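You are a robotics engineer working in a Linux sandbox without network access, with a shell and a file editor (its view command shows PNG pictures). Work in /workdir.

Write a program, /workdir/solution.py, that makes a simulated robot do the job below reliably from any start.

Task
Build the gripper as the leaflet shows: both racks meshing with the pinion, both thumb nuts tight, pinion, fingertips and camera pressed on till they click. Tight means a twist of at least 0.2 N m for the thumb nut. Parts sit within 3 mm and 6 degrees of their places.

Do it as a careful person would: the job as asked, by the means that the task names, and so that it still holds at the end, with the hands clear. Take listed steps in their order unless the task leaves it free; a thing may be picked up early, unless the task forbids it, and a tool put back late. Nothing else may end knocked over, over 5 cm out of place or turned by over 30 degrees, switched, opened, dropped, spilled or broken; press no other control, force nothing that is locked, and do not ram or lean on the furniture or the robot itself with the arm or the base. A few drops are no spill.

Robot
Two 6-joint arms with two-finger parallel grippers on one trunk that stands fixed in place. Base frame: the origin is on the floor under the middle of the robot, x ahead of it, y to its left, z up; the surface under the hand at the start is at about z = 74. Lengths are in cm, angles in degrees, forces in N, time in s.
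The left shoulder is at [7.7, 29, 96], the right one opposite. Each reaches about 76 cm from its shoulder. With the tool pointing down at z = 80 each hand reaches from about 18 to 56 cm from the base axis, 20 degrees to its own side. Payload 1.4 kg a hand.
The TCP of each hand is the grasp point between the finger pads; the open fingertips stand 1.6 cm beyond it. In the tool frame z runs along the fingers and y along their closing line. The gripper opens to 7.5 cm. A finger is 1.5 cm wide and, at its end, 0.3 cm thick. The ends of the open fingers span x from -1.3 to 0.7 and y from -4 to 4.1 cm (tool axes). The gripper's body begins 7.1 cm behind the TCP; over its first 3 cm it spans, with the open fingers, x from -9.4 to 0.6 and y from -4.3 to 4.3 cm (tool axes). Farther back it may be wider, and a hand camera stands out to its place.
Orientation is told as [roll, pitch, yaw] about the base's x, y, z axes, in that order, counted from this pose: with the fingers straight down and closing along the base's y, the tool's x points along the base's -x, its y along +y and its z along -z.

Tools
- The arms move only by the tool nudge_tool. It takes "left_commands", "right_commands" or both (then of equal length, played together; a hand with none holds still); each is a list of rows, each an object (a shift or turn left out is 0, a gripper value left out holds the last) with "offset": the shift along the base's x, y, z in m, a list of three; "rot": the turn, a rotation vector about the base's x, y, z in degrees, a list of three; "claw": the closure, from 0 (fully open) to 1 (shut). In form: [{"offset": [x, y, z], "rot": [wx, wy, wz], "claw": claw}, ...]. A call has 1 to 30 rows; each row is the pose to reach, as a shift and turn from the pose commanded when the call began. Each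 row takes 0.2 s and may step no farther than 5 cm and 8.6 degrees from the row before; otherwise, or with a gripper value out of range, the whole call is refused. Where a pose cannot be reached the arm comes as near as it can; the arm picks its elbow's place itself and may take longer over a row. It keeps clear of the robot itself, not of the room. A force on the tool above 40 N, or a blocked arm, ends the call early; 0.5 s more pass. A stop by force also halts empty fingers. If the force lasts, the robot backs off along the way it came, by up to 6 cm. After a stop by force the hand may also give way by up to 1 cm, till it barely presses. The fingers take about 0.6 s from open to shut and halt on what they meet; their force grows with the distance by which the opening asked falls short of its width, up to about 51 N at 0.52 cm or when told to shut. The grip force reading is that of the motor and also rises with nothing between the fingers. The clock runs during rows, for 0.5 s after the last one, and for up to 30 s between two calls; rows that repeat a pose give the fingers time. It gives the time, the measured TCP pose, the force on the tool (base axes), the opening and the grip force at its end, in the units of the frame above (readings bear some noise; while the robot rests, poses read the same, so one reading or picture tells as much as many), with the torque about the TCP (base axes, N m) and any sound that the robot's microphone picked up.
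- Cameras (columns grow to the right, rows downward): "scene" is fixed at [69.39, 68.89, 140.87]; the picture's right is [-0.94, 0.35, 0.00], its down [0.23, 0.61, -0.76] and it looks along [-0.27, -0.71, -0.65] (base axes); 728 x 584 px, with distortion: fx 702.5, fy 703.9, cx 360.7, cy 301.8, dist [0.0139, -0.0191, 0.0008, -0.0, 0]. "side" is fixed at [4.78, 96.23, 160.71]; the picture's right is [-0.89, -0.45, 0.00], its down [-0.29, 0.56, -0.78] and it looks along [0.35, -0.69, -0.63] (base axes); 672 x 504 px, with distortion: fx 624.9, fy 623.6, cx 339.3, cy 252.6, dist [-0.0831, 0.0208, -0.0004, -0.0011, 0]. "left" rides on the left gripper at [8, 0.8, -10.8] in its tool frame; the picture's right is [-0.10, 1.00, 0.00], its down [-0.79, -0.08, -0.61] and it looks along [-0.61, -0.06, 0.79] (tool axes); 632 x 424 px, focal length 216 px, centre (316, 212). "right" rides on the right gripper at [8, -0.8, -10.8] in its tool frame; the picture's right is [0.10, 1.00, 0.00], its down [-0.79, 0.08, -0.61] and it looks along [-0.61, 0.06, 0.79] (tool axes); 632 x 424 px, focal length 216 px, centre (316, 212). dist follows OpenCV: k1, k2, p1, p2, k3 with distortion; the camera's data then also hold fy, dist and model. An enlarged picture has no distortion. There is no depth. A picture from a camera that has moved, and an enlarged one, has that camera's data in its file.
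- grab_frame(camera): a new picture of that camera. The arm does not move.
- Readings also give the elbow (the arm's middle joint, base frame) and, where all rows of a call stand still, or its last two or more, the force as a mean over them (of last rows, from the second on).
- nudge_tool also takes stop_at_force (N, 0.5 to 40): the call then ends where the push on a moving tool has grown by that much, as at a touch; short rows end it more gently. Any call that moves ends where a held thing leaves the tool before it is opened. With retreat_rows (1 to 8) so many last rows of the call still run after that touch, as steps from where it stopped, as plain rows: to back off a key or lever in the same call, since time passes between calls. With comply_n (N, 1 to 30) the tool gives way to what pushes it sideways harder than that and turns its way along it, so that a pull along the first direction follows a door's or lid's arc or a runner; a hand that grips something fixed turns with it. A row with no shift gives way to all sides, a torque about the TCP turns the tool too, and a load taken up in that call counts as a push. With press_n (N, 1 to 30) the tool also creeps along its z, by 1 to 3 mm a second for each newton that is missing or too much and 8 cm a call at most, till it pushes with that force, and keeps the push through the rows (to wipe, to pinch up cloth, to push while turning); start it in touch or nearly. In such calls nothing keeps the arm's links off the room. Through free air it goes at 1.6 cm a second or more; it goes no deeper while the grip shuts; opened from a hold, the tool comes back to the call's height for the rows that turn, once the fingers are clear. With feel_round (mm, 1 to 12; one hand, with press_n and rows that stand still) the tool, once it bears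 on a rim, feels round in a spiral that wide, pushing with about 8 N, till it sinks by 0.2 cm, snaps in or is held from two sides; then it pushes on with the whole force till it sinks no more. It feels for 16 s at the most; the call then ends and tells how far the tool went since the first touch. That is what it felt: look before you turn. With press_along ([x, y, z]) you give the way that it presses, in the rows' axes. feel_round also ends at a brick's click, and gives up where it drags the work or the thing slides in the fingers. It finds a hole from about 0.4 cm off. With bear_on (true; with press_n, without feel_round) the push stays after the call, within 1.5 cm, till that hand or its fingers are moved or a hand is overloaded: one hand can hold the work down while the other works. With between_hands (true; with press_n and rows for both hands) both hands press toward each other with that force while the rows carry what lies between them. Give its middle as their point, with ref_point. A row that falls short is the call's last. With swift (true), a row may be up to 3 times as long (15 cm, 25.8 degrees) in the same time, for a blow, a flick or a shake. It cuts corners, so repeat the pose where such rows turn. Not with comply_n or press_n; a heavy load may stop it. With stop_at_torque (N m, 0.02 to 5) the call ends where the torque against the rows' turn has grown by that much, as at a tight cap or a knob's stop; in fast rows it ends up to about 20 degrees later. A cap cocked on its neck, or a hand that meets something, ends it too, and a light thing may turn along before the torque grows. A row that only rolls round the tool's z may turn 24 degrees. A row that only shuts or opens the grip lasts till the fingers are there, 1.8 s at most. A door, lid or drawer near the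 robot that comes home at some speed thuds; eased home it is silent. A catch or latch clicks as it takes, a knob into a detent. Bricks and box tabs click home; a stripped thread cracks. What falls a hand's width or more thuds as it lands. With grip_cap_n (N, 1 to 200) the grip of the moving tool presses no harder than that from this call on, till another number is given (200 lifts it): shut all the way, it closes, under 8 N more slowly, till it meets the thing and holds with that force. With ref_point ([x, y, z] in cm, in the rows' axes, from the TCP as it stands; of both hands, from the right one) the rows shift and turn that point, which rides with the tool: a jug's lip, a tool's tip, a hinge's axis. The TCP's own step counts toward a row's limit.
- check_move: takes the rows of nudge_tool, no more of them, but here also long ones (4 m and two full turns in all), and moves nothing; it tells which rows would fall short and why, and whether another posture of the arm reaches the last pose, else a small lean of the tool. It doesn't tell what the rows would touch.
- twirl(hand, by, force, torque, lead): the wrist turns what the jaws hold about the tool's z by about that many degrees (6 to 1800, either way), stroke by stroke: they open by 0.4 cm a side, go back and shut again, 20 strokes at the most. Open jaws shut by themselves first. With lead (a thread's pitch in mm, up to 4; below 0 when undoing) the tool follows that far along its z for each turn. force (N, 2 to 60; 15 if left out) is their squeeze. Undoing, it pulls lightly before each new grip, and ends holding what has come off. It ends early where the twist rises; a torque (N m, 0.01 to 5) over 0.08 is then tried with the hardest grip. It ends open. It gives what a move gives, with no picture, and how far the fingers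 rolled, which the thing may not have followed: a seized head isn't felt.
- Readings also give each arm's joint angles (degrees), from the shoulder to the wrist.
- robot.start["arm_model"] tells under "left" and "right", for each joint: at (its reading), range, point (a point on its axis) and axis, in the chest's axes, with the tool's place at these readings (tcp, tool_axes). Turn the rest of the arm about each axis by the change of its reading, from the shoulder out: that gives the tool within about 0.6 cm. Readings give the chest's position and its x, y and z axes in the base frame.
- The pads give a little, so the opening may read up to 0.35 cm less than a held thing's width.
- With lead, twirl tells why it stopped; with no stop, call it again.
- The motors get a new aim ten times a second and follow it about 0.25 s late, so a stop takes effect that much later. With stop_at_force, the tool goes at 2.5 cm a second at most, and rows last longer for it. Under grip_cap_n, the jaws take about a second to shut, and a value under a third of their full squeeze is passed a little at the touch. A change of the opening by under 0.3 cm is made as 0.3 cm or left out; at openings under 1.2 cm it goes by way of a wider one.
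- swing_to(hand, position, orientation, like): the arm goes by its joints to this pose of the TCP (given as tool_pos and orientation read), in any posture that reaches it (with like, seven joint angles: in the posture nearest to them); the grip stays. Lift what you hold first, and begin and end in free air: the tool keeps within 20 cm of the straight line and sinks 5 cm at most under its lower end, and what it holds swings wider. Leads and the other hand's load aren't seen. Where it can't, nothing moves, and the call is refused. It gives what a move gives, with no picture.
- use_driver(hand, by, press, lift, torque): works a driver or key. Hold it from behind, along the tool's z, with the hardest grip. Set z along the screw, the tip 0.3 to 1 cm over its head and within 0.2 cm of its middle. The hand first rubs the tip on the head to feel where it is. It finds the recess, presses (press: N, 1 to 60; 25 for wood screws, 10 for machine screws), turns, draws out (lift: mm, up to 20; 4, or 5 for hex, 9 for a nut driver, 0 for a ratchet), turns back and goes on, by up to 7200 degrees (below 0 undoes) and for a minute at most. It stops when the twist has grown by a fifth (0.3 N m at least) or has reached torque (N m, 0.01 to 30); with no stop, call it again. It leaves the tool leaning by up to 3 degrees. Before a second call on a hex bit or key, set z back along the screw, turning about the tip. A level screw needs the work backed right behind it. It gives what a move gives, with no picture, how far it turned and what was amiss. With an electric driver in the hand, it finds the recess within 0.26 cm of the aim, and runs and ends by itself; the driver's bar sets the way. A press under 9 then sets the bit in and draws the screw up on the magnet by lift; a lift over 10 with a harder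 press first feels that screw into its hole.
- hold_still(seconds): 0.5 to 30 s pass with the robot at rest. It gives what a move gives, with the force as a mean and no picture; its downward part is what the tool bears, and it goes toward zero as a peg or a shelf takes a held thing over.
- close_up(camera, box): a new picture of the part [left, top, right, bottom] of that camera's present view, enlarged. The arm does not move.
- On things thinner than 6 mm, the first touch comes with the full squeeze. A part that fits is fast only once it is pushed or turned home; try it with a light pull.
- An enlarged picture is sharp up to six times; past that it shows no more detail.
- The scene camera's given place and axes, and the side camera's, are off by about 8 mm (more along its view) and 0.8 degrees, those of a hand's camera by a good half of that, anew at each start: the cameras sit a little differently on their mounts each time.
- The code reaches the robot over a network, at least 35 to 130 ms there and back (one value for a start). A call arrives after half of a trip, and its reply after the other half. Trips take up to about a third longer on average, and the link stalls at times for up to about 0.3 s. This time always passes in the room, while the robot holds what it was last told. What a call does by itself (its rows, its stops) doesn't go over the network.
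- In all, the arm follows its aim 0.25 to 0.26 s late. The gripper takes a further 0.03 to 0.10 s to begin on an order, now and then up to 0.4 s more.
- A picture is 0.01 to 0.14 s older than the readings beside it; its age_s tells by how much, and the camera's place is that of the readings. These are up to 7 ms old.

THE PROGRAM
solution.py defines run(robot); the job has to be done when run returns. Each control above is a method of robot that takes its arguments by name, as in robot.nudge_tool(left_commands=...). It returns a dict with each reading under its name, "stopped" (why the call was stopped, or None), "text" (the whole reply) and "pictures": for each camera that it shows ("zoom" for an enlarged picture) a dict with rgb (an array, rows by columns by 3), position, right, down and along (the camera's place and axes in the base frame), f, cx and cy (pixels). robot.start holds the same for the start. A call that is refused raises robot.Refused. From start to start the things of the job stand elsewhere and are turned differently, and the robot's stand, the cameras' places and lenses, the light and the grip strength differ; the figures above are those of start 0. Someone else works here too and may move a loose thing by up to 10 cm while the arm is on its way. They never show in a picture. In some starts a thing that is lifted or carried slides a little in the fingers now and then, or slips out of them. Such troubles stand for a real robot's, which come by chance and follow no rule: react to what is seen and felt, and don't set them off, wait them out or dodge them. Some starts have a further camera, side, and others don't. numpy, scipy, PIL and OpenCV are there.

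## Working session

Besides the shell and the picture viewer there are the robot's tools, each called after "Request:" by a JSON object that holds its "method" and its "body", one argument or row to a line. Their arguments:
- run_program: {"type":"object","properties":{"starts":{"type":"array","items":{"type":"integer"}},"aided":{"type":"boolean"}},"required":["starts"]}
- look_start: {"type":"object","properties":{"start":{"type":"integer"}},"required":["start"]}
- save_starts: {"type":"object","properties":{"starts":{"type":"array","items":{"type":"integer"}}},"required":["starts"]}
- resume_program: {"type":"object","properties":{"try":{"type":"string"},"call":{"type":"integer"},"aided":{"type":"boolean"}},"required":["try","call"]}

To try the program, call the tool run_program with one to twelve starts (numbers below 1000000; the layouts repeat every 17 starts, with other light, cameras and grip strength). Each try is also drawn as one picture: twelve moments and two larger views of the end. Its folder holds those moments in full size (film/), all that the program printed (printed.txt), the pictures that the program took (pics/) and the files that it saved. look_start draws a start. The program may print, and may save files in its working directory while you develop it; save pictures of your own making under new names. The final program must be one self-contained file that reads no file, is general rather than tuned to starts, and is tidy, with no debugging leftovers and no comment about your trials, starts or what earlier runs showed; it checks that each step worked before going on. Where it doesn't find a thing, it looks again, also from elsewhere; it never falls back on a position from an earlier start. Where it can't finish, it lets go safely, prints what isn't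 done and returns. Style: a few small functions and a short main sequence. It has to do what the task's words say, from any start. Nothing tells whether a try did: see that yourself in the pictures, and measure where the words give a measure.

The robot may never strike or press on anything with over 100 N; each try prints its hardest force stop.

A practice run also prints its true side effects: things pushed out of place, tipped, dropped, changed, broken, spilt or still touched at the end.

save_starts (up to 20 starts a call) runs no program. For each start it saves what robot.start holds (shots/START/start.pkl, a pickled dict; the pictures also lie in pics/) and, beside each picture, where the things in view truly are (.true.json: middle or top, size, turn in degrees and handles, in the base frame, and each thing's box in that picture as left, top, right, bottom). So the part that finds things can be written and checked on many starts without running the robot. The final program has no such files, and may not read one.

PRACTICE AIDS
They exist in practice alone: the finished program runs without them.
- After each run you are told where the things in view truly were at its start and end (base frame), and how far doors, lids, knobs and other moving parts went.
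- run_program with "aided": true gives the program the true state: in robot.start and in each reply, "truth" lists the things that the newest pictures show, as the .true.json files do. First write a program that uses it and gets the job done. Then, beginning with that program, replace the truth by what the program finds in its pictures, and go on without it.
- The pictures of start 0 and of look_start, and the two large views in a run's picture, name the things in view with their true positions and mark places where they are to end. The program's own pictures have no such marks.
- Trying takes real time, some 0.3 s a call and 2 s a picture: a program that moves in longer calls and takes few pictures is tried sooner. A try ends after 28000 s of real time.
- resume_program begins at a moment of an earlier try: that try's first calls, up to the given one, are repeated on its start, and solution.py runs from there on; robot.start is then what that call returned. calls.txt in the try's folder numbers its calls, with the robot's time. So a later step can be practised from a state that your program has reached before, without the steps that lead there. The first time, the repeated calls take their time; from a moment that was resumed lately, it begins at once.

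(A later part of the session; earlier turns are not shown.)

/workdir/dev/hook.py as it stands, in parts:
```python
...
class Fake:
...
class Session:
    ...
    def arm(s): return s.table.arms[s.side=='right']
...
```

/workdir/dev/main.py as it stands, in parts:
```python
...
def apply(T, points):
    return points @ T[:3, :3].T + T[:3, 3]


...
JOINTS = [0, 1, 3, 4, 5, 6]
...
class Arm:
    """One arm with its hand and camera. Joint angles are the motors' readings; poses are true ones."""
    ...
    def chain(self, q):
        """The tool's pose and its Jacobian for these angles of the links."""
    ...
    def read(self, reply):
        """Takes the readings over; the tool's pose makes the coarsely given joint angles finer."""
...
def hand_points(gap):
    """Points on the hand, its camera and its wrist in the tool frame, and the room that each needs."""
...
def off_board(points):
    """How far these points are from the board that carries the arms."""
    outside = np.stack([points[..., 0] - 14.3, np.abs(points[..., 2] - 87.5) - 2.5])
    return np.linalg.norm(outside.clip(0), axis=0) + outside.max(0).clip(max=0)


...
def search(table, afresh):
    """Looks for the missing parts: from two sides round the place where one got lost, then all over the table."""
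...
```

```bash
cd /workdir && f(){ grep -v -E "identify|calibrate" runs/036_start$1/log.txt | cut -c1-150; }; f 17 | head -42 | tail -24; echo; f 19 | tail -8; echo; f 23 | grep -B9 -A1 -E "TROUBLE the (rack|cover|finger|tip) does" | grep -v -E "^(body|refit|pick|settled)"; echo; grep -A3 "^#123 " runs/036_start19/replies.txt | cut -c1-400; grep -A25 "^#123 " runs/036_start19/replies.txt | grep -i -E "reach|joint" | cut -c1-400
```

```text
settled [-0.4 0.1 -1.3 -0.1 0.4 -0.0]
held 0.67 0.67 [-0.3 -0.3 0.1 0.3 -0.0 -0.5] gap -0.08 
held 0.67 0.67 [-0.0 -0.0 0.1 0.1 0.1 0.0] gap -0.08 
put [-4.0 3.1 -2.0 0.8 0.6 -0.3]
== servo right 1 w 2.0 at [ 30. -12.  76.] lean 0 0
pick 0.63 [0.8 1.0 -2.9 0.0 0.1 -0.3]
pick 0.59 [-0.6 0.9 -0.3 0.1 0.1 0.0]
settled [0.5 0.6 1.5 -0.1 -0.3 0.1]
held 0.61 0.61 [-0.0 0.3 0.2 -0.3 -0.0 0.1] gap -0.08 
held 0.68 0.68 [0.0 0.0 -0.1 -0.0 0.0 -0.0] gap -0.08 
body 0.54 [1.8 2.4 6.1 -0.6 -0.7 1.1]
body 0.49 [0.3 0.6 0.3 -0.1 -0.5 0.1]
enter (0, 0) 2 [0.2 0.2 0.0 -0.6 -1.4 -0.0] gap 0.21 sunk 0.76 [2.4 0.3 7.6 -0.6 -2.4 0.0] 
down [-1.0 -0.1 9.2 0.2 0.9 -0.1]
press 5 [-1.5, -0.6, 7.4] 
pressed [-1.1 -0.9 9.7 0.2 1.0 -0.1]
press 9 [-2.6, -0.2, 10.6] 
pressed [-1.4 -1.5 8.9 -0.0 1.0 -0.1]
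TROUBLE the servo does not go home call 196 t 404.1
held 0.62 0.62 [-0.1 0.0 -0.0 0.0 -0.2 -0.1] gap -0.08 
put [-7.0 -5.3 -3.3 -0.9 1.6 -0.1]
TROUBLE the servo is not to be found call 310 t None
TROUBLE the servo is not to be found call 417 t None
TROUBLE the servo is not to be found call 469 t None

held 0.75 0.75 [-1.9 -0.1 0.1 -0.1 -0.1 0.1] gap -0.01 
held 0.78 0.78 [0.1 -0.0 -0.1 0.1 -0.0 -0.0] gap -0.01 
put [-8.3 5.7 -0.0 1.3 1.6 0.1]
STEP 1 call 118 t 268.4 real 231 cpu 43
== servo left 2 w 2.0 at [19. 18. 76.] lean -40 -40
pick 0.65 [-2.6 -0.7 2.0 -0.2 0.7 -0.2]
TROUBLE the left arm was stopped: out of reach call 123 t 281.8
== servo left 2 w 5.4 at [19. 18. 76.] lean -42 -40

enter (0, 0) 1 [-0.2 -0.4 0.0 -0.2 -0.7 -0.0] gap 0.33 sunk 0.41 [1.7 -1.6 4.1 -0.6 -1.2 0.0] 
down [-1.3 1.5 4.1 0.1 0.5 0.1]
press 5 [-0.7, 1.0, 8.1] 
pressed [-1.7 1.5 4.4 0.0 0.5 0.2]
press 9 [-1.6, 0.4, 10.5] 
pressed [-1.3 2.1 4.0 0.0 0.6 0.3]
TROUBLE the rack does not go home call 336 t 610.2
held 0.7 0.7 [-0.1 0.2 -0.0 0.1 -0.3 -0.4] gap -0.11 
--
held 0.78 0.78 [-0.0 0.0 -0.1 0.1 0.1 0.0] gap -0.06 
enter (0, 0) 6 [-0.2 0.3 -0.0 0.6 0.5 -0.0] gap 0.27 sunk 0.51 [0.7 1.5 5.1 0.9 0.2 -0.0] 
down [-0.5 0.5 7.1 0.1 -0.0 0.2]
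press 5 [-1.6, -0.4, 6.1] 
pressed [-1.0 0.1 7.4 -0.0 0.0 0.2]
press 9 [5.5, 6.4, 12.5] 
pressed [-2.2 1.8 7.2 0.1 0.0 0.3]
TROUBLE the cover does not go home call 545 t 917.5
held 0.84 0.84 [-0.0 -0.0 -0.0 0.0 -0.6 0.0] gap -0.06 
--
enter (0, 0) 4 [-0.4 0.3 0.0 0.5 0.5 -0.1] gap -0.48 sunk 0.5 [0.4 -0.7 5.0 0.1 0.0 -0.2] 
down [-0.1 -0.2 7.6 -0.3 -0.3 0.1]
press 5 [3.1, -1.6, 9.9] 
pressed [0.4 0.0 8.1 -0.4 -0.5 0.2]
press 9 [1.3, -1.1, 13.0] 
pressed [1.0 1.0 8.2 -0.5 -0.5 0.4]
TROUBLE the finger does not go home call 962 t 1607.5
held 0.68 0.68 [0.2 -0.0 -0.6 0.0 -0.3 0.1] gap -0.1 
--
enter (0, 0) 4 [-0.3 -0.5 -0.1 0.4 0.2 -0.1] gap -0.0 sunk 0.49 [1.2 -2.3 4.9 -0.0 -0.1 -0.2] 
down [-0.5 1.3 14.1 -0.3 -0.8 0.1]
press 19 [1.6, -1.6, 22.7] 
pressed [-0.4 1.3 14.8 -0.6 -1.0 0.1]
press 27 [0.0, -0.2, 28.4] 
pressed [0.2 1.8 14.3 -0.7 -1.1 0.3]
press 34 [1.4, -2.4, 35.0] 
pressed [-0.1 2.0 14.4 -1.1 -1.4 0.4]
TROUBLE the tip does not go home call 1070 t 1793.7
held 0.61 0.61 [0.4 -0.1 -0.6 0.3 -0.2 0.1] gap -0.08 

#123 swing_to {'hand': 'left', 'position': [19.16, 18.94, 81.86], 'orientation': [0.600000000000004, 40.5, 45.099999999999994]} rows=0
t: 281.8
left_tool_pos: [19.18, 18.95, 81.87]
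left_orientation: [0.6, 40.5, 45.2]
left_joint angles: [2.9, 26.7, 0.0, 135.7, 47.8, 61.6, 40.0]
right_joint angles: [-59.9, 1.9, 0.0, 101.7, 67.6, 90.4, 2.8]
```

```bash
cd /workdir && ls runs/036_start17/*.jpg runs/036_start18/*.jpg runs/036_start24/*.jpg runs/036_start22/*.jpg | tr '\n' ' '; grep -h "out of reach" runs/036_start2[04]/replies.txt | cut -c1-330
```

```text
runs/036_start17/fits196.jpg runs/036_start17/fits310.jpg runs/036_start17/fits417.jpg runs/036_start17/fits469.jpg runs/036_start17/fits521.jpg runs/036_start17/fits581.jpg runs/036_start17/fits629.jpg runs/036_start18/fits1012.jpg runs/036_start18/fits1062.jpg runs/036_start18/fits1160.jpg runs/036_start18/fits1197.jpg runs/036_start18/fits1284.jpg runs/036_start18/fits1320.jpg runs/036_start18/fits1368.jpg runs/036_start18/fits1431.jpg runs/036_start18/fits184.jpg runs/036_start18/fits717.jpg runs/036_start18/fits731.jpg runs/036_start18/fits932.jpg runs/036_start22/fits1045.jpg runs/036_start22/fits106.jpg runs/036_start22/fits1234.jpg runs/036_start22/fits212.jpg runs/036_start22/fits257.jpg runs/036_start22/fits315.jpg runs/036_start22/fits373.jpg runs/036_start22/fits407.jpg runs/036_start22/fits464.jpg runs/036_start22/fits801.jpg runs/036_start22/fits828.jpg runs/036_start22/fits957.jpg runs/036_start24/fits1048.jpg runs/036_start24/fits1112.jpg runs/036_start24/fits1181.jpg runs/036_start24/fits1244.jpg runs/036_start24/fits1310.jpg runs/036_start24/fits1378.jpg runs/036_start24/fits1447.jpg runs/036_start24/fits179.jpg runs/036_start24/fits236.jpg runs/036_start24/fits287.jpg runs/036_start24/fits346.jpg runs/036_start24/fits405.jpg runs/036_start24/fits756.jpg runs/036_start24/fits923.jpg runs/036_start24/fits949.jpg left hand out of reach, approached as far as the arm can: row 4 (row 4: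 the arm would meet the robot's body; short by 0.6 cm and 1.0 degrees)
right hand out of reach, approached as far as the arm can: row 4 (row 4: the arm would meet the robot's body; short by 0.8 cm and 1.0 degrees)
left hand out of reach, approached as far as the arm can: row 1 (row 1: the arm would meet the robot's body; short by 0.9 cm and 2.0 degrees)
```

```bash
cd /workdir && grep -v -E "calibrate" runs/036_start17/log.txt | cut -c1-130 | head -48; python3 -c "
import cv2;im=cv2.imread('runs/036_start17/film.png');print(im.shape)"; ls runs/036_start17/film
```

```text
identify [ 46.8 -32.8  74.8] 2.95 [('tip', 6.3), ('tip', 6.3)]
identify [ 72.5 -39.2  74.8] 2.75 [('rack', 1.5), ('body', 0.9)]
identify [ 72.5 -39.2  74.8] 2.75 [('rack', 1.8), ('rack', 1.2)]
identify [ 44.1 -19.5  74.8] 3.68 [('finger', 13.6), ('finger', 13.6)]
identify [ 37.  -15.7  74.8] 3.19 [('tip', 5.8), ('tip', 5.8)]
identify [ 61.8 -14.2  74.8] 1.87 []
identify [ 61.8 -14.2  74.8] 1.87 [('nut', 3.8)]
identify [ 61.8 -14.2  74.8] 1.87 [('nut', 2.0)]
identify [ 61.8 -14.2  74.8] 1.87 []
identify [57.  -7.4 74.8] 5.07 [('finger', 12.9), ('finger', 12.9)]
identify [31.9 -0.7 74.8] 3.11 [('pinion', 5.5), ('pinion', 5.5)]
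identify [34.4  9.2 74.8] 2.98 [('nut', 5.5)]
identify [62.6  6.5 74.8] 5.52 [('rack', 10.0), ('rack', 3.4)]
identify [61.1  9.2 74.8] 2.13 [('rack', 1.9), ('rack', 1.8)]
identify [61.1  9.2 74.8] 2.13 [('finger', 0.1)]
identify [50.6 12.7 74.8] 8.76 [('body', 32.1), ('body', 32.0)]
identify [39.2 19.7 74.8] 3.23 [('camera', 4.6), ('tip', 1.8)]
identify [45.2 22.5 74.8] 3.17 [('bearing', 7.2), ('nut', 1.9)]
identify [63.6 21.8 74.8] 2.63 [('spacer', 3.7)]
identify [49.6 27.4 74.8] 2.21 [('spacer', 3.8)]
identify [29.5 26.4 74.8] 4.63 [('servo', 14.7), ('servo', 14.7)]
identify [40.5 36.4 74.8] 5.46 [('rack', 14.8), ('rack', 14.8)]
== body left 2 w 5.8 at [50. 12. 78.] lean 10 10
pick 0.8 [0.8 1.3 0.6 -0.3 0.1 0.6]
pick 0.8 [-0.7 -1.0 -0.3 -0.1 0.1 -0.2]
settled [3.3 -1.1 -6.0 -0.1 -0.7 0.1]
held 0.79 0.79 [-0.9 -0.1 0.1 -0.1 -0.6 -0.0] gap -0.03 
held 0.81 0.81 [-0.2 -0.1 -0.0 0.1 -0.2 0.1] gap -0.03 
put [-6.0 4.4 -1.0 0.8 1.1 0.1]
== body right 1 w 5.8 at [39.  3. 78.] lean 0 0
pick 0.73 [0.8 0.4 0.1 -0.2 0.0 0.1]
pick 0.75 [-0.7 0.7 0.1 0.0 -0.0 0.1]
settled [1.8 1.4 -6.3 0.5 -0.1 0.0]
held 0.72 0.72 [-0.8 0.3 -0.1 -0.2 -0.1 -0.1] gap -0.03 
held 0.74 0.74 [-0.2 -0.3 0.3 0.3 -0.1 0.1] gap -0.03 
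put [-6.0 -0.2 8.3 -0.4 2.7 0.1]
STEP 1 call 147 t 319.8 real 271 cpu 48
== servo left 2 w 2.0 at [30. 26. 76.] lean -2 0
pick 0.61 [-0.2 -2.4 -1.0 -0.7 0.2 -0.4]
pick 0.66 [0.7 -0.7 -0.5 -0.5 0.0 0.1]
settled [-0.4 0.1 -1.3 -0.1 0.4 -0.0]
held 0.67 0.67 [-0.3 -0.3 0.1 0.3 -0.0 -0.5] gap -0.08 
held 0.67 0.67 [-0.0 -0.0 0.1 0.1 0.1 0.0] gap -0.08 
put [-4.0 3.1 -2.0 0.8 0.6 -0.3]
== servo right 1 w 2.0 at [ 30. -12.  76.] lean 0 0
pick 0.63 [0.8 1.0 -2.9 0.0 0.1 -0.3]
pick 0.59 [-0.6 0.9 -0.3 0.1 0.1 0.0]
settled [0.5 0.6 1.5 -0.1 -0.3 0.1]
(1000, 1280, 3)
00_0s.png
01_44s.png
02_107s.png
03_162s.png
04_239s.png
05_372s.png
06_518s.png
07_808s.png
08_948s.png
09_1117s.png
10_1387s.png
11_1607s.png
```

```bash
cd /workdir && cat > dev/oor.py <<'E'
from hook import *
from main import *
import re
for f in sorted(sum((glob.glob(f'/workdir/runs/{a}_*/replies.txt') for a in sys.argv[1:]),[])):
    s=int(f.split('start')[1].split('/')[0])
    for b in open(f).read().split('\n#'):
        m=re.search(r'(left|right) hand out of reach.*',b)
        if not m: continue
        h=m[1];arm=Arm(Fake(s%17),h);q=np.radians(eval(re.search(h+r'_joint angles: (.*)',b)[1]))[JOINTS];gap=float(re.search(h+r'_finger_gap: (.*)',b)[1])
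        P=hand_points(gap)[0];d=off_board(apply(arm.chain(q)[0],P))
        print(s,b.split('\n')[0][:40],m[0][50:150],np.degrees(q).round(),arm.chain(q)[0][:3,3],'gap',gap,'d %.1f'%d.min(),P[d.argmin()],'open %.1f'%off_board(apply(arm.chain(q)[0],hand_points(7.5)[0])).min())
print(np.degrees(arm.limits).T)
E
cd dev; python3 oor.py 036; grep -A22 -E "^#12[12] " ../runs/036_start19/replies.txt | grep -E "^#|reach|left_(tool|joint)"|cut -c1-250; cd ..;  grep -B3 -A12 "TROUBLE the left arm was stopped: out" runs/036_start24/log.txt | cut -c1-150
```

```text
19 122 nudge_tool {} rows=5 rm can: row 2 (row 2: the arm would meet the robot's body; short by 0.9 cm and 0.0 degrees) [  3.  27. 136.  48.  62.  40.] [19.13 18.93 81.86] gap 3.78 d 3.5 [ 0.66  3.05 -2.2 ] open 2.2
19 139 nudge_tool {} rows=3 rm can: row 1 (row 1: the arm would meet the robot's body; short by 1.6 cm and 2.0 degrees) [ 43.  40. 106.  73.  91.  -2.] [20.07 17.16 83.33] gap 7.18 d 2.7 [ 0.66 -4.19 -0.3 ] open 2.6
20 211 nudge_tool {} rows=6 rm can: row 4 (row 4: the arm would meet the robot's body; short by 0.6 cm and 1.0 degrees) [ 59.  37. 101.  48. 100. -92.] [31.02  2.41 80.04] gap 2.56 d 5.6 [-9.4 -4.6 -7.1] open 4.8
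20 298 nudge_tool {} rows=6 arm can: row 4 (row 4: the arm would meet the robot's body; short by 0.8 cm and 1.0 degrees) [ 63.  40.  93.  48.  99. -85.] [30.08  2.53 80.39] gap 2.56 d 4.6 [-9.4  4.6 -7.1] open 3.7
24 755 nudge_tool {} rows=5 rm can: row 1 (row 1: the arm would meet the robot's body; short by 0.9 cm and 2.0 degrees) [ 23.  -4. 155.  30.  90. 106.] [21.13 18.91 79.77] gap 4.35 d 2.1 [ 0.66  4.78 -5.6 ] open 0.5
[[-148.  -88.    2.  -88.    2. -118.]
 [ 173.  118.  175.   88.  178.  118.]]
#121 close_up {'camera': 'left', 'box': [229, 148, 396, 260]} rows=0
#122 nudge_tool {} rows=5
left_tool_pos: [19.16, 18.94, 81.86]
left_joint angles: [2.9, 26.7, 0.0, 135.7, 47.8, 61.6, 40.0]
left hand out of reach, approached as far as the arm can: row 2 (row 2: the arm would meet the robot's body; short by 0.9 cm and 0.0 degrees)
#123 swing_to {'hand': 'left', 'position': [19.16, 18.94, 81.86], 'orientation': [0.600000000000004, 40.5, 45.099999999999994]} rows=0
STEP 10 call 752 t 1238.9 real 944 cpu 78
== nut left 1 w 2.5 at [21. 19. 75.] lean 0 0
pick 0.44 [-1.1 -7.1 -0.5 -0.2 0.1 0.0]
TROUBLE the left arm was stopped: out of reach call 756 t 1244.3
identify [21.2 18.9 74.8] 3.14 [('nut', 5.2), ('nut', 2.9)]
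== nut left 2 w 2.5 at [21. 19. 75.] lean -30 -30
pick 0.65 [-3.4 -5.1 0.6 -0.1 -0.1 0.0]
pick 0.66 [-0.2 -0.2 -0.4 -0.1 -0.1 0.0]
settled [1.5 -0.3 0.3 -0.2 -0.5 0.0]
held 0.63 0.63 [-0.5 0.2 -0.3 0.1 -0.8 0.4] gap -0.2 
held 0.62 0.62 [-0.1 -0.1 -0.1 0.6 -0.5 0.2] gap -0.2 
put [-2.5 0.7 0.8 0.1 0.3 -0.1]
== nut left 1 w 2.5 at [35. -1. 75.] lean 0 0
pick 0.55 [0.6 -1.1 1.2 -0.1 0.1 -0.0]
pick 0.52 [-0.3 -0.3 0.2 -0.1 0.0 -0.0]
settled [-0.1 -0.9 0.5 -0.2 -0.3 -0.2]
```

```bash
cd /workdir && f(){ grep -v -E "identify|calibrate" runs/036_start$1/log.txt | cut -c1-130; }; f 22 | grep -B14 "TROUBLE the finger does not go in call 957"; echo; f 24 | grep -B44 "TROUBLE the finger does not go home"; echo; for s in 18 22 23; do f $s | grep -E "^(==|down|press|#)" | grep -A6 -E "== (tip|camera) [a-z]* 1" | grep -v "^--" | cut -c1-70 | tr '\n' ';'; echo; done
```

```text
refit rack 0.0 [0.0 0.0 0.0 0.0 0.0 0.0]
enter (0, -1) 2 [0.3 -0.1 -0.0 1.2 0.0 0.0] gap -0.05 sunk 0.27 [1.6 0.3 2.7 1.6 -0.2 -0.1] 
held 0.81 0.81 [0.0 0.0 -0.0 -0.0 -0.0 0.0] gap -0.07 
body 0.65 [-1.0 0.7 -0.2 -0.1 -0.1 0.1]
refit rack 0.0 [0.0 0.0 0.0 0.0 0.0 0.0]
enter (2, 0) 3 [0.5 0.4 -0.1 1.4 -0.2 0.1] gap -0.02 sunk 0.24 [1.2 1.5 2.4 1.7 -0.5 0.1] 
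held 0.81 0.81 [0.0 0.0 -0.0 -0.0 0.0 -0.0] gap -0.07 
body 0.64 [1.1 -0.3 0.2 0.1 -0.0 -0.1]
refit rack 0.0 [0.0 0.0 0.0 0.0 0.0 0.0]
enter (-2, 0) 2 [0.3 0.1 -0.0 0.9 0.3 -0.1] gap -0.2 sunk 0.26 [1.2 0.4 2.6 1.1 -0.0 -0.1] 
held 0.81 0.81 [-0.0 -0.0 0.0 0.0 -0.0 0.0] gap -0.07 
body 0.65 [-0.1 -1.0 -0.1 -0.1 0.0 -0.1]
refit rack 0.0 [0.0 0.0 0.0 0.0 0.0 0.0]
enter (0, 0) 9 [0.6 0.3 -0.1 1.6 0.3 0.0] gap -0.07 sunk 0.26 [0.9 0.9 2.6 1.9 0.1 0.1] 
TROUBLE the finger does not go in call 957 t 1559.7

stroke 3 0.46 0 (5.23 -0.01 foot 6.2 top 7.5 yaw 73 tilt 0) (-5.21 0.08 foot 6.6 top 7.9 yaw 179 tilt 0) body [39.1, 20.5, 77.8] 1
body 0.62 [0.1 0.0 -0.2 -0.1 -0.1 0.1]
refit nut 0.7 [-0.0 0.0 0.0 -0.0 0.0 -0.0]
stroke 4 0.41 0 (5.23 -0.01 foot 6.2 top 7.5 yaw 73 tilt 0) (-5.26 -0.00 foot 6.5 top 7.8 yaw 3 tilt 0) body [39.1, 20.5, 77.8] 12
body 0.58 [0.2 0.3 0.2 0.1 0.1 0.4]
refit nut 0.7 [0.0 0.0 -0.0 -0.0 0.0 -0.0]
stroke 5 0.36 0 (5.23 -0.01 foot 6.2 top 7.5 yaw 74 tilt 0) (-5.18 -0.05 foot 6.5 top 7.8 yaw -175 tilt 0) body [39.1, 20.5, 77.8]
body 0.61 [0.4 0.6 -0.0 -0.1 -0.1 0.4]
refit nut 0.69 [-0.0 -0.0 0.0 -0.0 0.0 -0.0]
stroke 6 0.31 0 (5.15 0.04 foot 6.2 top 7.5 yaw 74 tilt 0) (-5.26 -0.00 foot 6.4 top 7.7 yaw 8 tilt 0) body [39.1, 20.6, 77.8] 121
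body 0.58 [0.2 -0.5 0.1 0.1 0.1 0.3]
refit nut 0.69 [0.0 0.0 -0.0 -0.0 0.0 -0.0]
stroke 7 0.26 0 (5.22 0.04 foot 6.2 top 7.5 yaw 73 tilt 0) (-5.16 0.04 foot 6.4 top 7.7 yaw -168 tilt 0) body [39.2, 20.6, 77.8] 1
body 0.6 [-0.0 0.7 -0.3 0.1 0.1 0.2]
refit nut 0.69 [-0.0 -0.0 0.1 -0.0 0.0 0.0]
stroke 8 0.22 0 (5.22 0.04 foot 6.2 top 7.5 yaw 74 tilt 0) (-5.16 0.04 foot 6.3 top 7.6 yaw 17 tilt 0) body [39.2, 20.6, 77.8] 122
body 0.56 [0.0 -0.2 0.2 -0.1 -0.1 0.1]
refit nut 0.69 [0.0 0.0 0.0 -0.0 0.0 -0.0]
stroke 9 0.17 0 (5.22 0.04 foot 6.2 top 7.5 yaw 74 tilt 0) (-5.16 0.04 foot 6.3 top 7.6 yaw -158 tilt 0) body [39.2, 20.6, 77.8] 1
body 0.6 [0.3 0.7 -0.4 0.2 0.1 0.2]
refit nut 0.72 [-0.0 -0.0 0.0 -0.0 0.0 -0.0]
stroke 10 0.12 0 (5.22 0.04 foot 6.2 top 7.5 yaw 74 tilt 0) (-5.22 -0.05 foot 6.3 top 7.6 yaw 31 tilt 0) body [39.2, 20.6, 77.8] 1
body 0.56 [-0.4 -0.5 0.5 -0.2 -0.0 0.1]
refit nut 0.66 [0.0 0.0 0.0 -0.0 0.0 -0.0]
stroke 11 0.07 0 (5.22 0.04 foot 6.2 top 7.5 yaw 74 tilt 0) (-5.16 0.04 foot 6.2 top 7.5 yaw -147 tilt 0) body [39.2, 20.6, 77.8] 
body 0.08 [2.0 -0.1 -0.8 0.1 -0.1 -0.4]
body again 0.62 [30.7 13.2 -0.7 1.0 -0.6 -42.2]
TROUBLE the body is not where it was call 923 t None
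== finger left 1 w 1.29 at [55. 16. 77.] lean 10 11
pick 0.65 [-0.6 -1.0 -0.6 -0.2 0.0 -0.3]
pick 0.67 [0.1 0.1 0.1 -0.0 0.0 0.2]
settled [-0.4 -0.7 0.6 0.2 0.0 -0.1]
held 0.51 0.6 [-0.5 -0.4 1.3 0.3 1.8 0.5] gap -0.07 
held 0.65 0.65 [-0.2 0.2 0.4 -0.2 0.1 -0.3] gap -0.07 
body 0.69 [-0.3 -0.1 0.7 -0.5 0.5 -0.2]
refit rack 0.0 [0.0 0.0 0.0 0.0 0.0 0.0]
body 0.66 [0.1 -0.3 0.3 -0.0 0.0 0.0]
refit rack 0.0 [0.0 0.0 0.0 0.0 0.0 0.0]
enter (0, 0) 3 [-0.1 0.1 -0.0 -0.4 -0.5 0.1] gap 0.2 sunk 0.4 [1.4 -0.8 4.0 -0.4 -1.1 0.0] 
down [-0.6 1.0 8.9 0.3 0.5 0.1]
press 5 [-4.2, -0.7, 6.5] 
pressed [-0.6 1.4 9.5 0.3 0.5 0.1]
press 9 [-0.2, -0.3, 12.3] 
pressed [-0.6 0.8 9.4 0.3 0.5 0.0]
TROUBLE the finger does not go home call 949 t 1578.7

== tip left 1 w 2.28 at [30. -2. 75.] lean 0 0;down [-1.6 -0.8 2.2 -0.2 0.3 -0.4];#901 stopped: None heard: snap;press 19 [-2.0, -0.4, 19.4] snap;pressed [-1.5 -0.6 1.0 -0.0 0.4 -0.4];== tip right 3 w 2.28 at [62. -4. 75.] lean 32 30;== tip right 2 w 2.28 at [31. -0. 75.] lean 50 -40;== tip left 1 w 2.28 at [47. 39. 75.] lean 0 -1;down [-0.7 -0.0 12.2 -0.2 0.1 0.1];press 19 [-3.2, 1.4, 21.8] ;pressed [-1.3 -0.8 12.7 -0.2 0.5 0.0];press 27 [-2.0, 1.1, 25.7] ;pressed [-1.8 -1.2 12.3 -0.3 0.9 -0.0];press 34 [-3.2, 0.6, 31.8] ;== tip left 1 w 2.28 at [30. 30. 75.] lean -19 -20;down [-1.1 2.6 -5.0 0.6 -0.2 0.1];#1055 stopped: None heard: snap;press 19 [-1.9, -0.9, 24.6] snap;pressed [-1.4 1.5 -7.1 0.4 -0.6 -0.1];== camera left 3 w 2.2 at [57. 36. 74.] lean 9 10;== camera left 3 w 2.2 at [51. 39. 75.] lean -1 0;== camera left 1 w 2.2 at [30. -1. 76.] lean 0 1;== camera left 1 w 2.2 at [45. 14. 76.] lean -21 -20;== camera left 2 w 2.2 at [44. 14. 76.] lean -1 0;== camera left 1 w 2.2 at [30. -2. 76.] lean 40 39;down [-4.2 -0.1 1.7 0.6 0.9 0.2];press 19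 [-1.9, 1.3, 15.9] ;pressed [-23.1 6.1 -17.6 2.5 4.3 1.3];press 27 [-5.1, 1.6, 31.7] ;pressed [-20.1 5.5 -18.7 2.4 2.4 1.5];#1284 stopped: stopped in row 6 (left hand): the force on the tool pas;== camera left 1 w 2.2 at [30. 30. 75.] lean 38 40;== camera left 2 w 2.2 at [30. 30. 75.] lean 1 0;== camera left 1 w 2.2 at [29. -1. 76.] lean 40 40;== camera right 2 w 2.2 at [29. -1. 76.] lean 1 0;== camera left 1 w 2.2 at [ 43. -14.  76.] lean 40 40;
== tip left 1 w 2.28 at [35. 37. 75.] lean 0 -1;down [1.6 -1.6 14.1 -1.1 -0.2 0.1];#1134 stopped: None heard: snap;press 19 [-1.6, 2.8, 14.4] snap;pressed [1.6 1.7 -3.2 -0.1 0.6 0.3];== tip left 2 w 2.28 at [ 48. -15.  74.] lean 50 -40;== tip left 1 w 2.28 at [34. 37. 75.] lean 0 0;down [2.2 -1.6 8.9 -0.8 -0.8 -0.3];#1175 stopped: None heard: snap;press 19 [-2.1, 1.7, 16.2] snap;pressed [-0.1 0.1 -4.2 0.1 0.3 -0.3];== camera left 2 w 2.2 at [64. 30. 75.] lean 51 -40;== camera right 1 w 2.2 at [ 39. -12.  76.] lean -10 -10;== camera right 2 w 2.2 at [43. -6. 76.] lean -1 0;== camera left 1 w 2.2 at [ 44. -15.  76.] lean 40 42;down [-0.9 0.5 1.6 0.5 0.0 -0.1];#1295 stopped: None heard: snap;press 19 [-5.9, 3.2, 25.7] snap;pressed [-0.3 1.1 0.2 -0.4 -0.5 0.0];
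== tip left 1 w 2.28 at [33. 36. 75.] lean 0 -1;down [-0.5 1.3 14.1 -0.3 -0.8 0.1];press 19 [1.6, -1.6, 22.7] ;pressed [-0.4 1.3 14.8 -0.6 -1.0 0.1];press 27 [0.0, -0.2, 28.4] ;pressed [0.2 1.8 14.3 -0.7 -1.1 0.3];press 34 [1.4, -2.4, 35.0] ;== tip left 1 w 2.28 at [45.  3. 75.] lean 2 0;down [-0.3 -0.0 -0.6 0.2 0.1 0.2];#1108 stopped: None heard: snap;press 19 [-0.1, 1.3, 20.6] snap;pressed [0.4 0.0 -1.8 -0.1 0.2 0.5];== tip left 3 w 2.28 at [53.  7. 74.] lean -10 -10;== tip left 2 w 2.28 at [33. 36. 75.] lean 50 -40;== tip left 1 w 2.28 at [33. 36. 75.] lean 0 -1;down [-0.6 -0.0 14.1 -0.3 -0.3 0.2];#1173 stopped: None heard: snap;press 19 [-0.7, 1.2, 14.9] snap;pressed [-1.0 1.6 -3.1 0.5 0.2 0.4];== camera left 3 w 2.2 at [43. 45. 75.] lean -1 0;== camera right 2 w 2.2 at [47. 17. 75.] lean 50 -40;== camera right 1 w 2.2 at [ 32. -12.  76.] lean 0 0;down [-1.5 -0.3 2.3 -0.3 0.6 0.2];#1237 stopped: None heard: snap;press 19 [-1.9, -3.5, 20.3] snap;pressed [-2.8 -0.7 0.7 -0.8 1.3 0.4];
```

View /workdir/runs/036_start22/fits957.jpg

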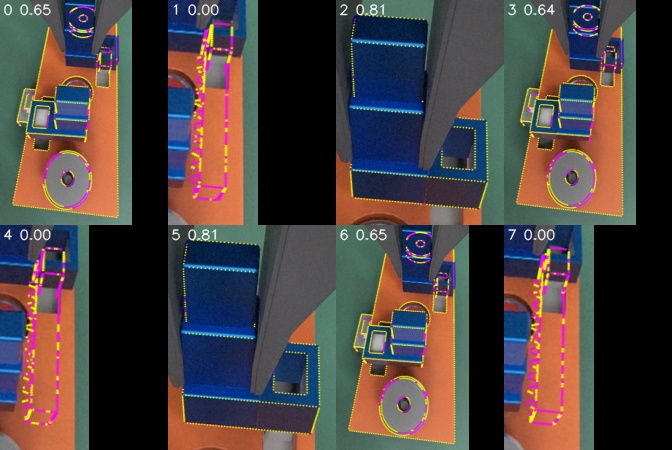

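```bash
cd /workdir && ls && wc -l src/*.py dev/*.py
```

```text
build.py
data
dev
leaflet.png
m.png
pics
runs
shots
solution.py
src
start0
   264 src/a_geo.py
   187 src/b_vis.py
   263 src/c_arm.py
   146 src/d_world.py
   272 src/e_find.py
   217 src/f_plan.py
   319 src/g_job.py
    14 dev/a1.py
    10 dev/a2.py
    12 dev/a3.py
     8 dev/a4.py
    20 dev/a5.py
    14 dev/a6.py
    50 dev/bundle.py
    18 dev/cal.py
    24 dev/cal2.py
    14 dev/cal3.py
     4 dev/full.py
   125 dev/hook.py
    30 dev/jawfit.py
    68 dev/kin.py
  1697 dev/main.py
    78 dev/models.py
    12 dev/oor.py
     6 dev/p1.py
    19 dev/p10.py
    22 dev/p11.py
    22 dev/p12.py
     9 dev/p13.py
    20 dev/p14.py
    17 dev/p2.py
    24 dev/p3.py
    16 dev/p4.py
    12 dev/p5.py
    40 dev/p6.py
    19 dev/p7.py
    16 dev/p8.py
    34 dev/p9.py
    20 dev/plot.py
    11 dev/show.py
    13 dev/st1.py
    23 dev/t_plan.py
    21 dev/t_plan2.py
    16 dev/t_plan3.py
    14 dev/t_plan4.py
    13 dev/topview.py
   127 dev/vis.py
  4400 total
```

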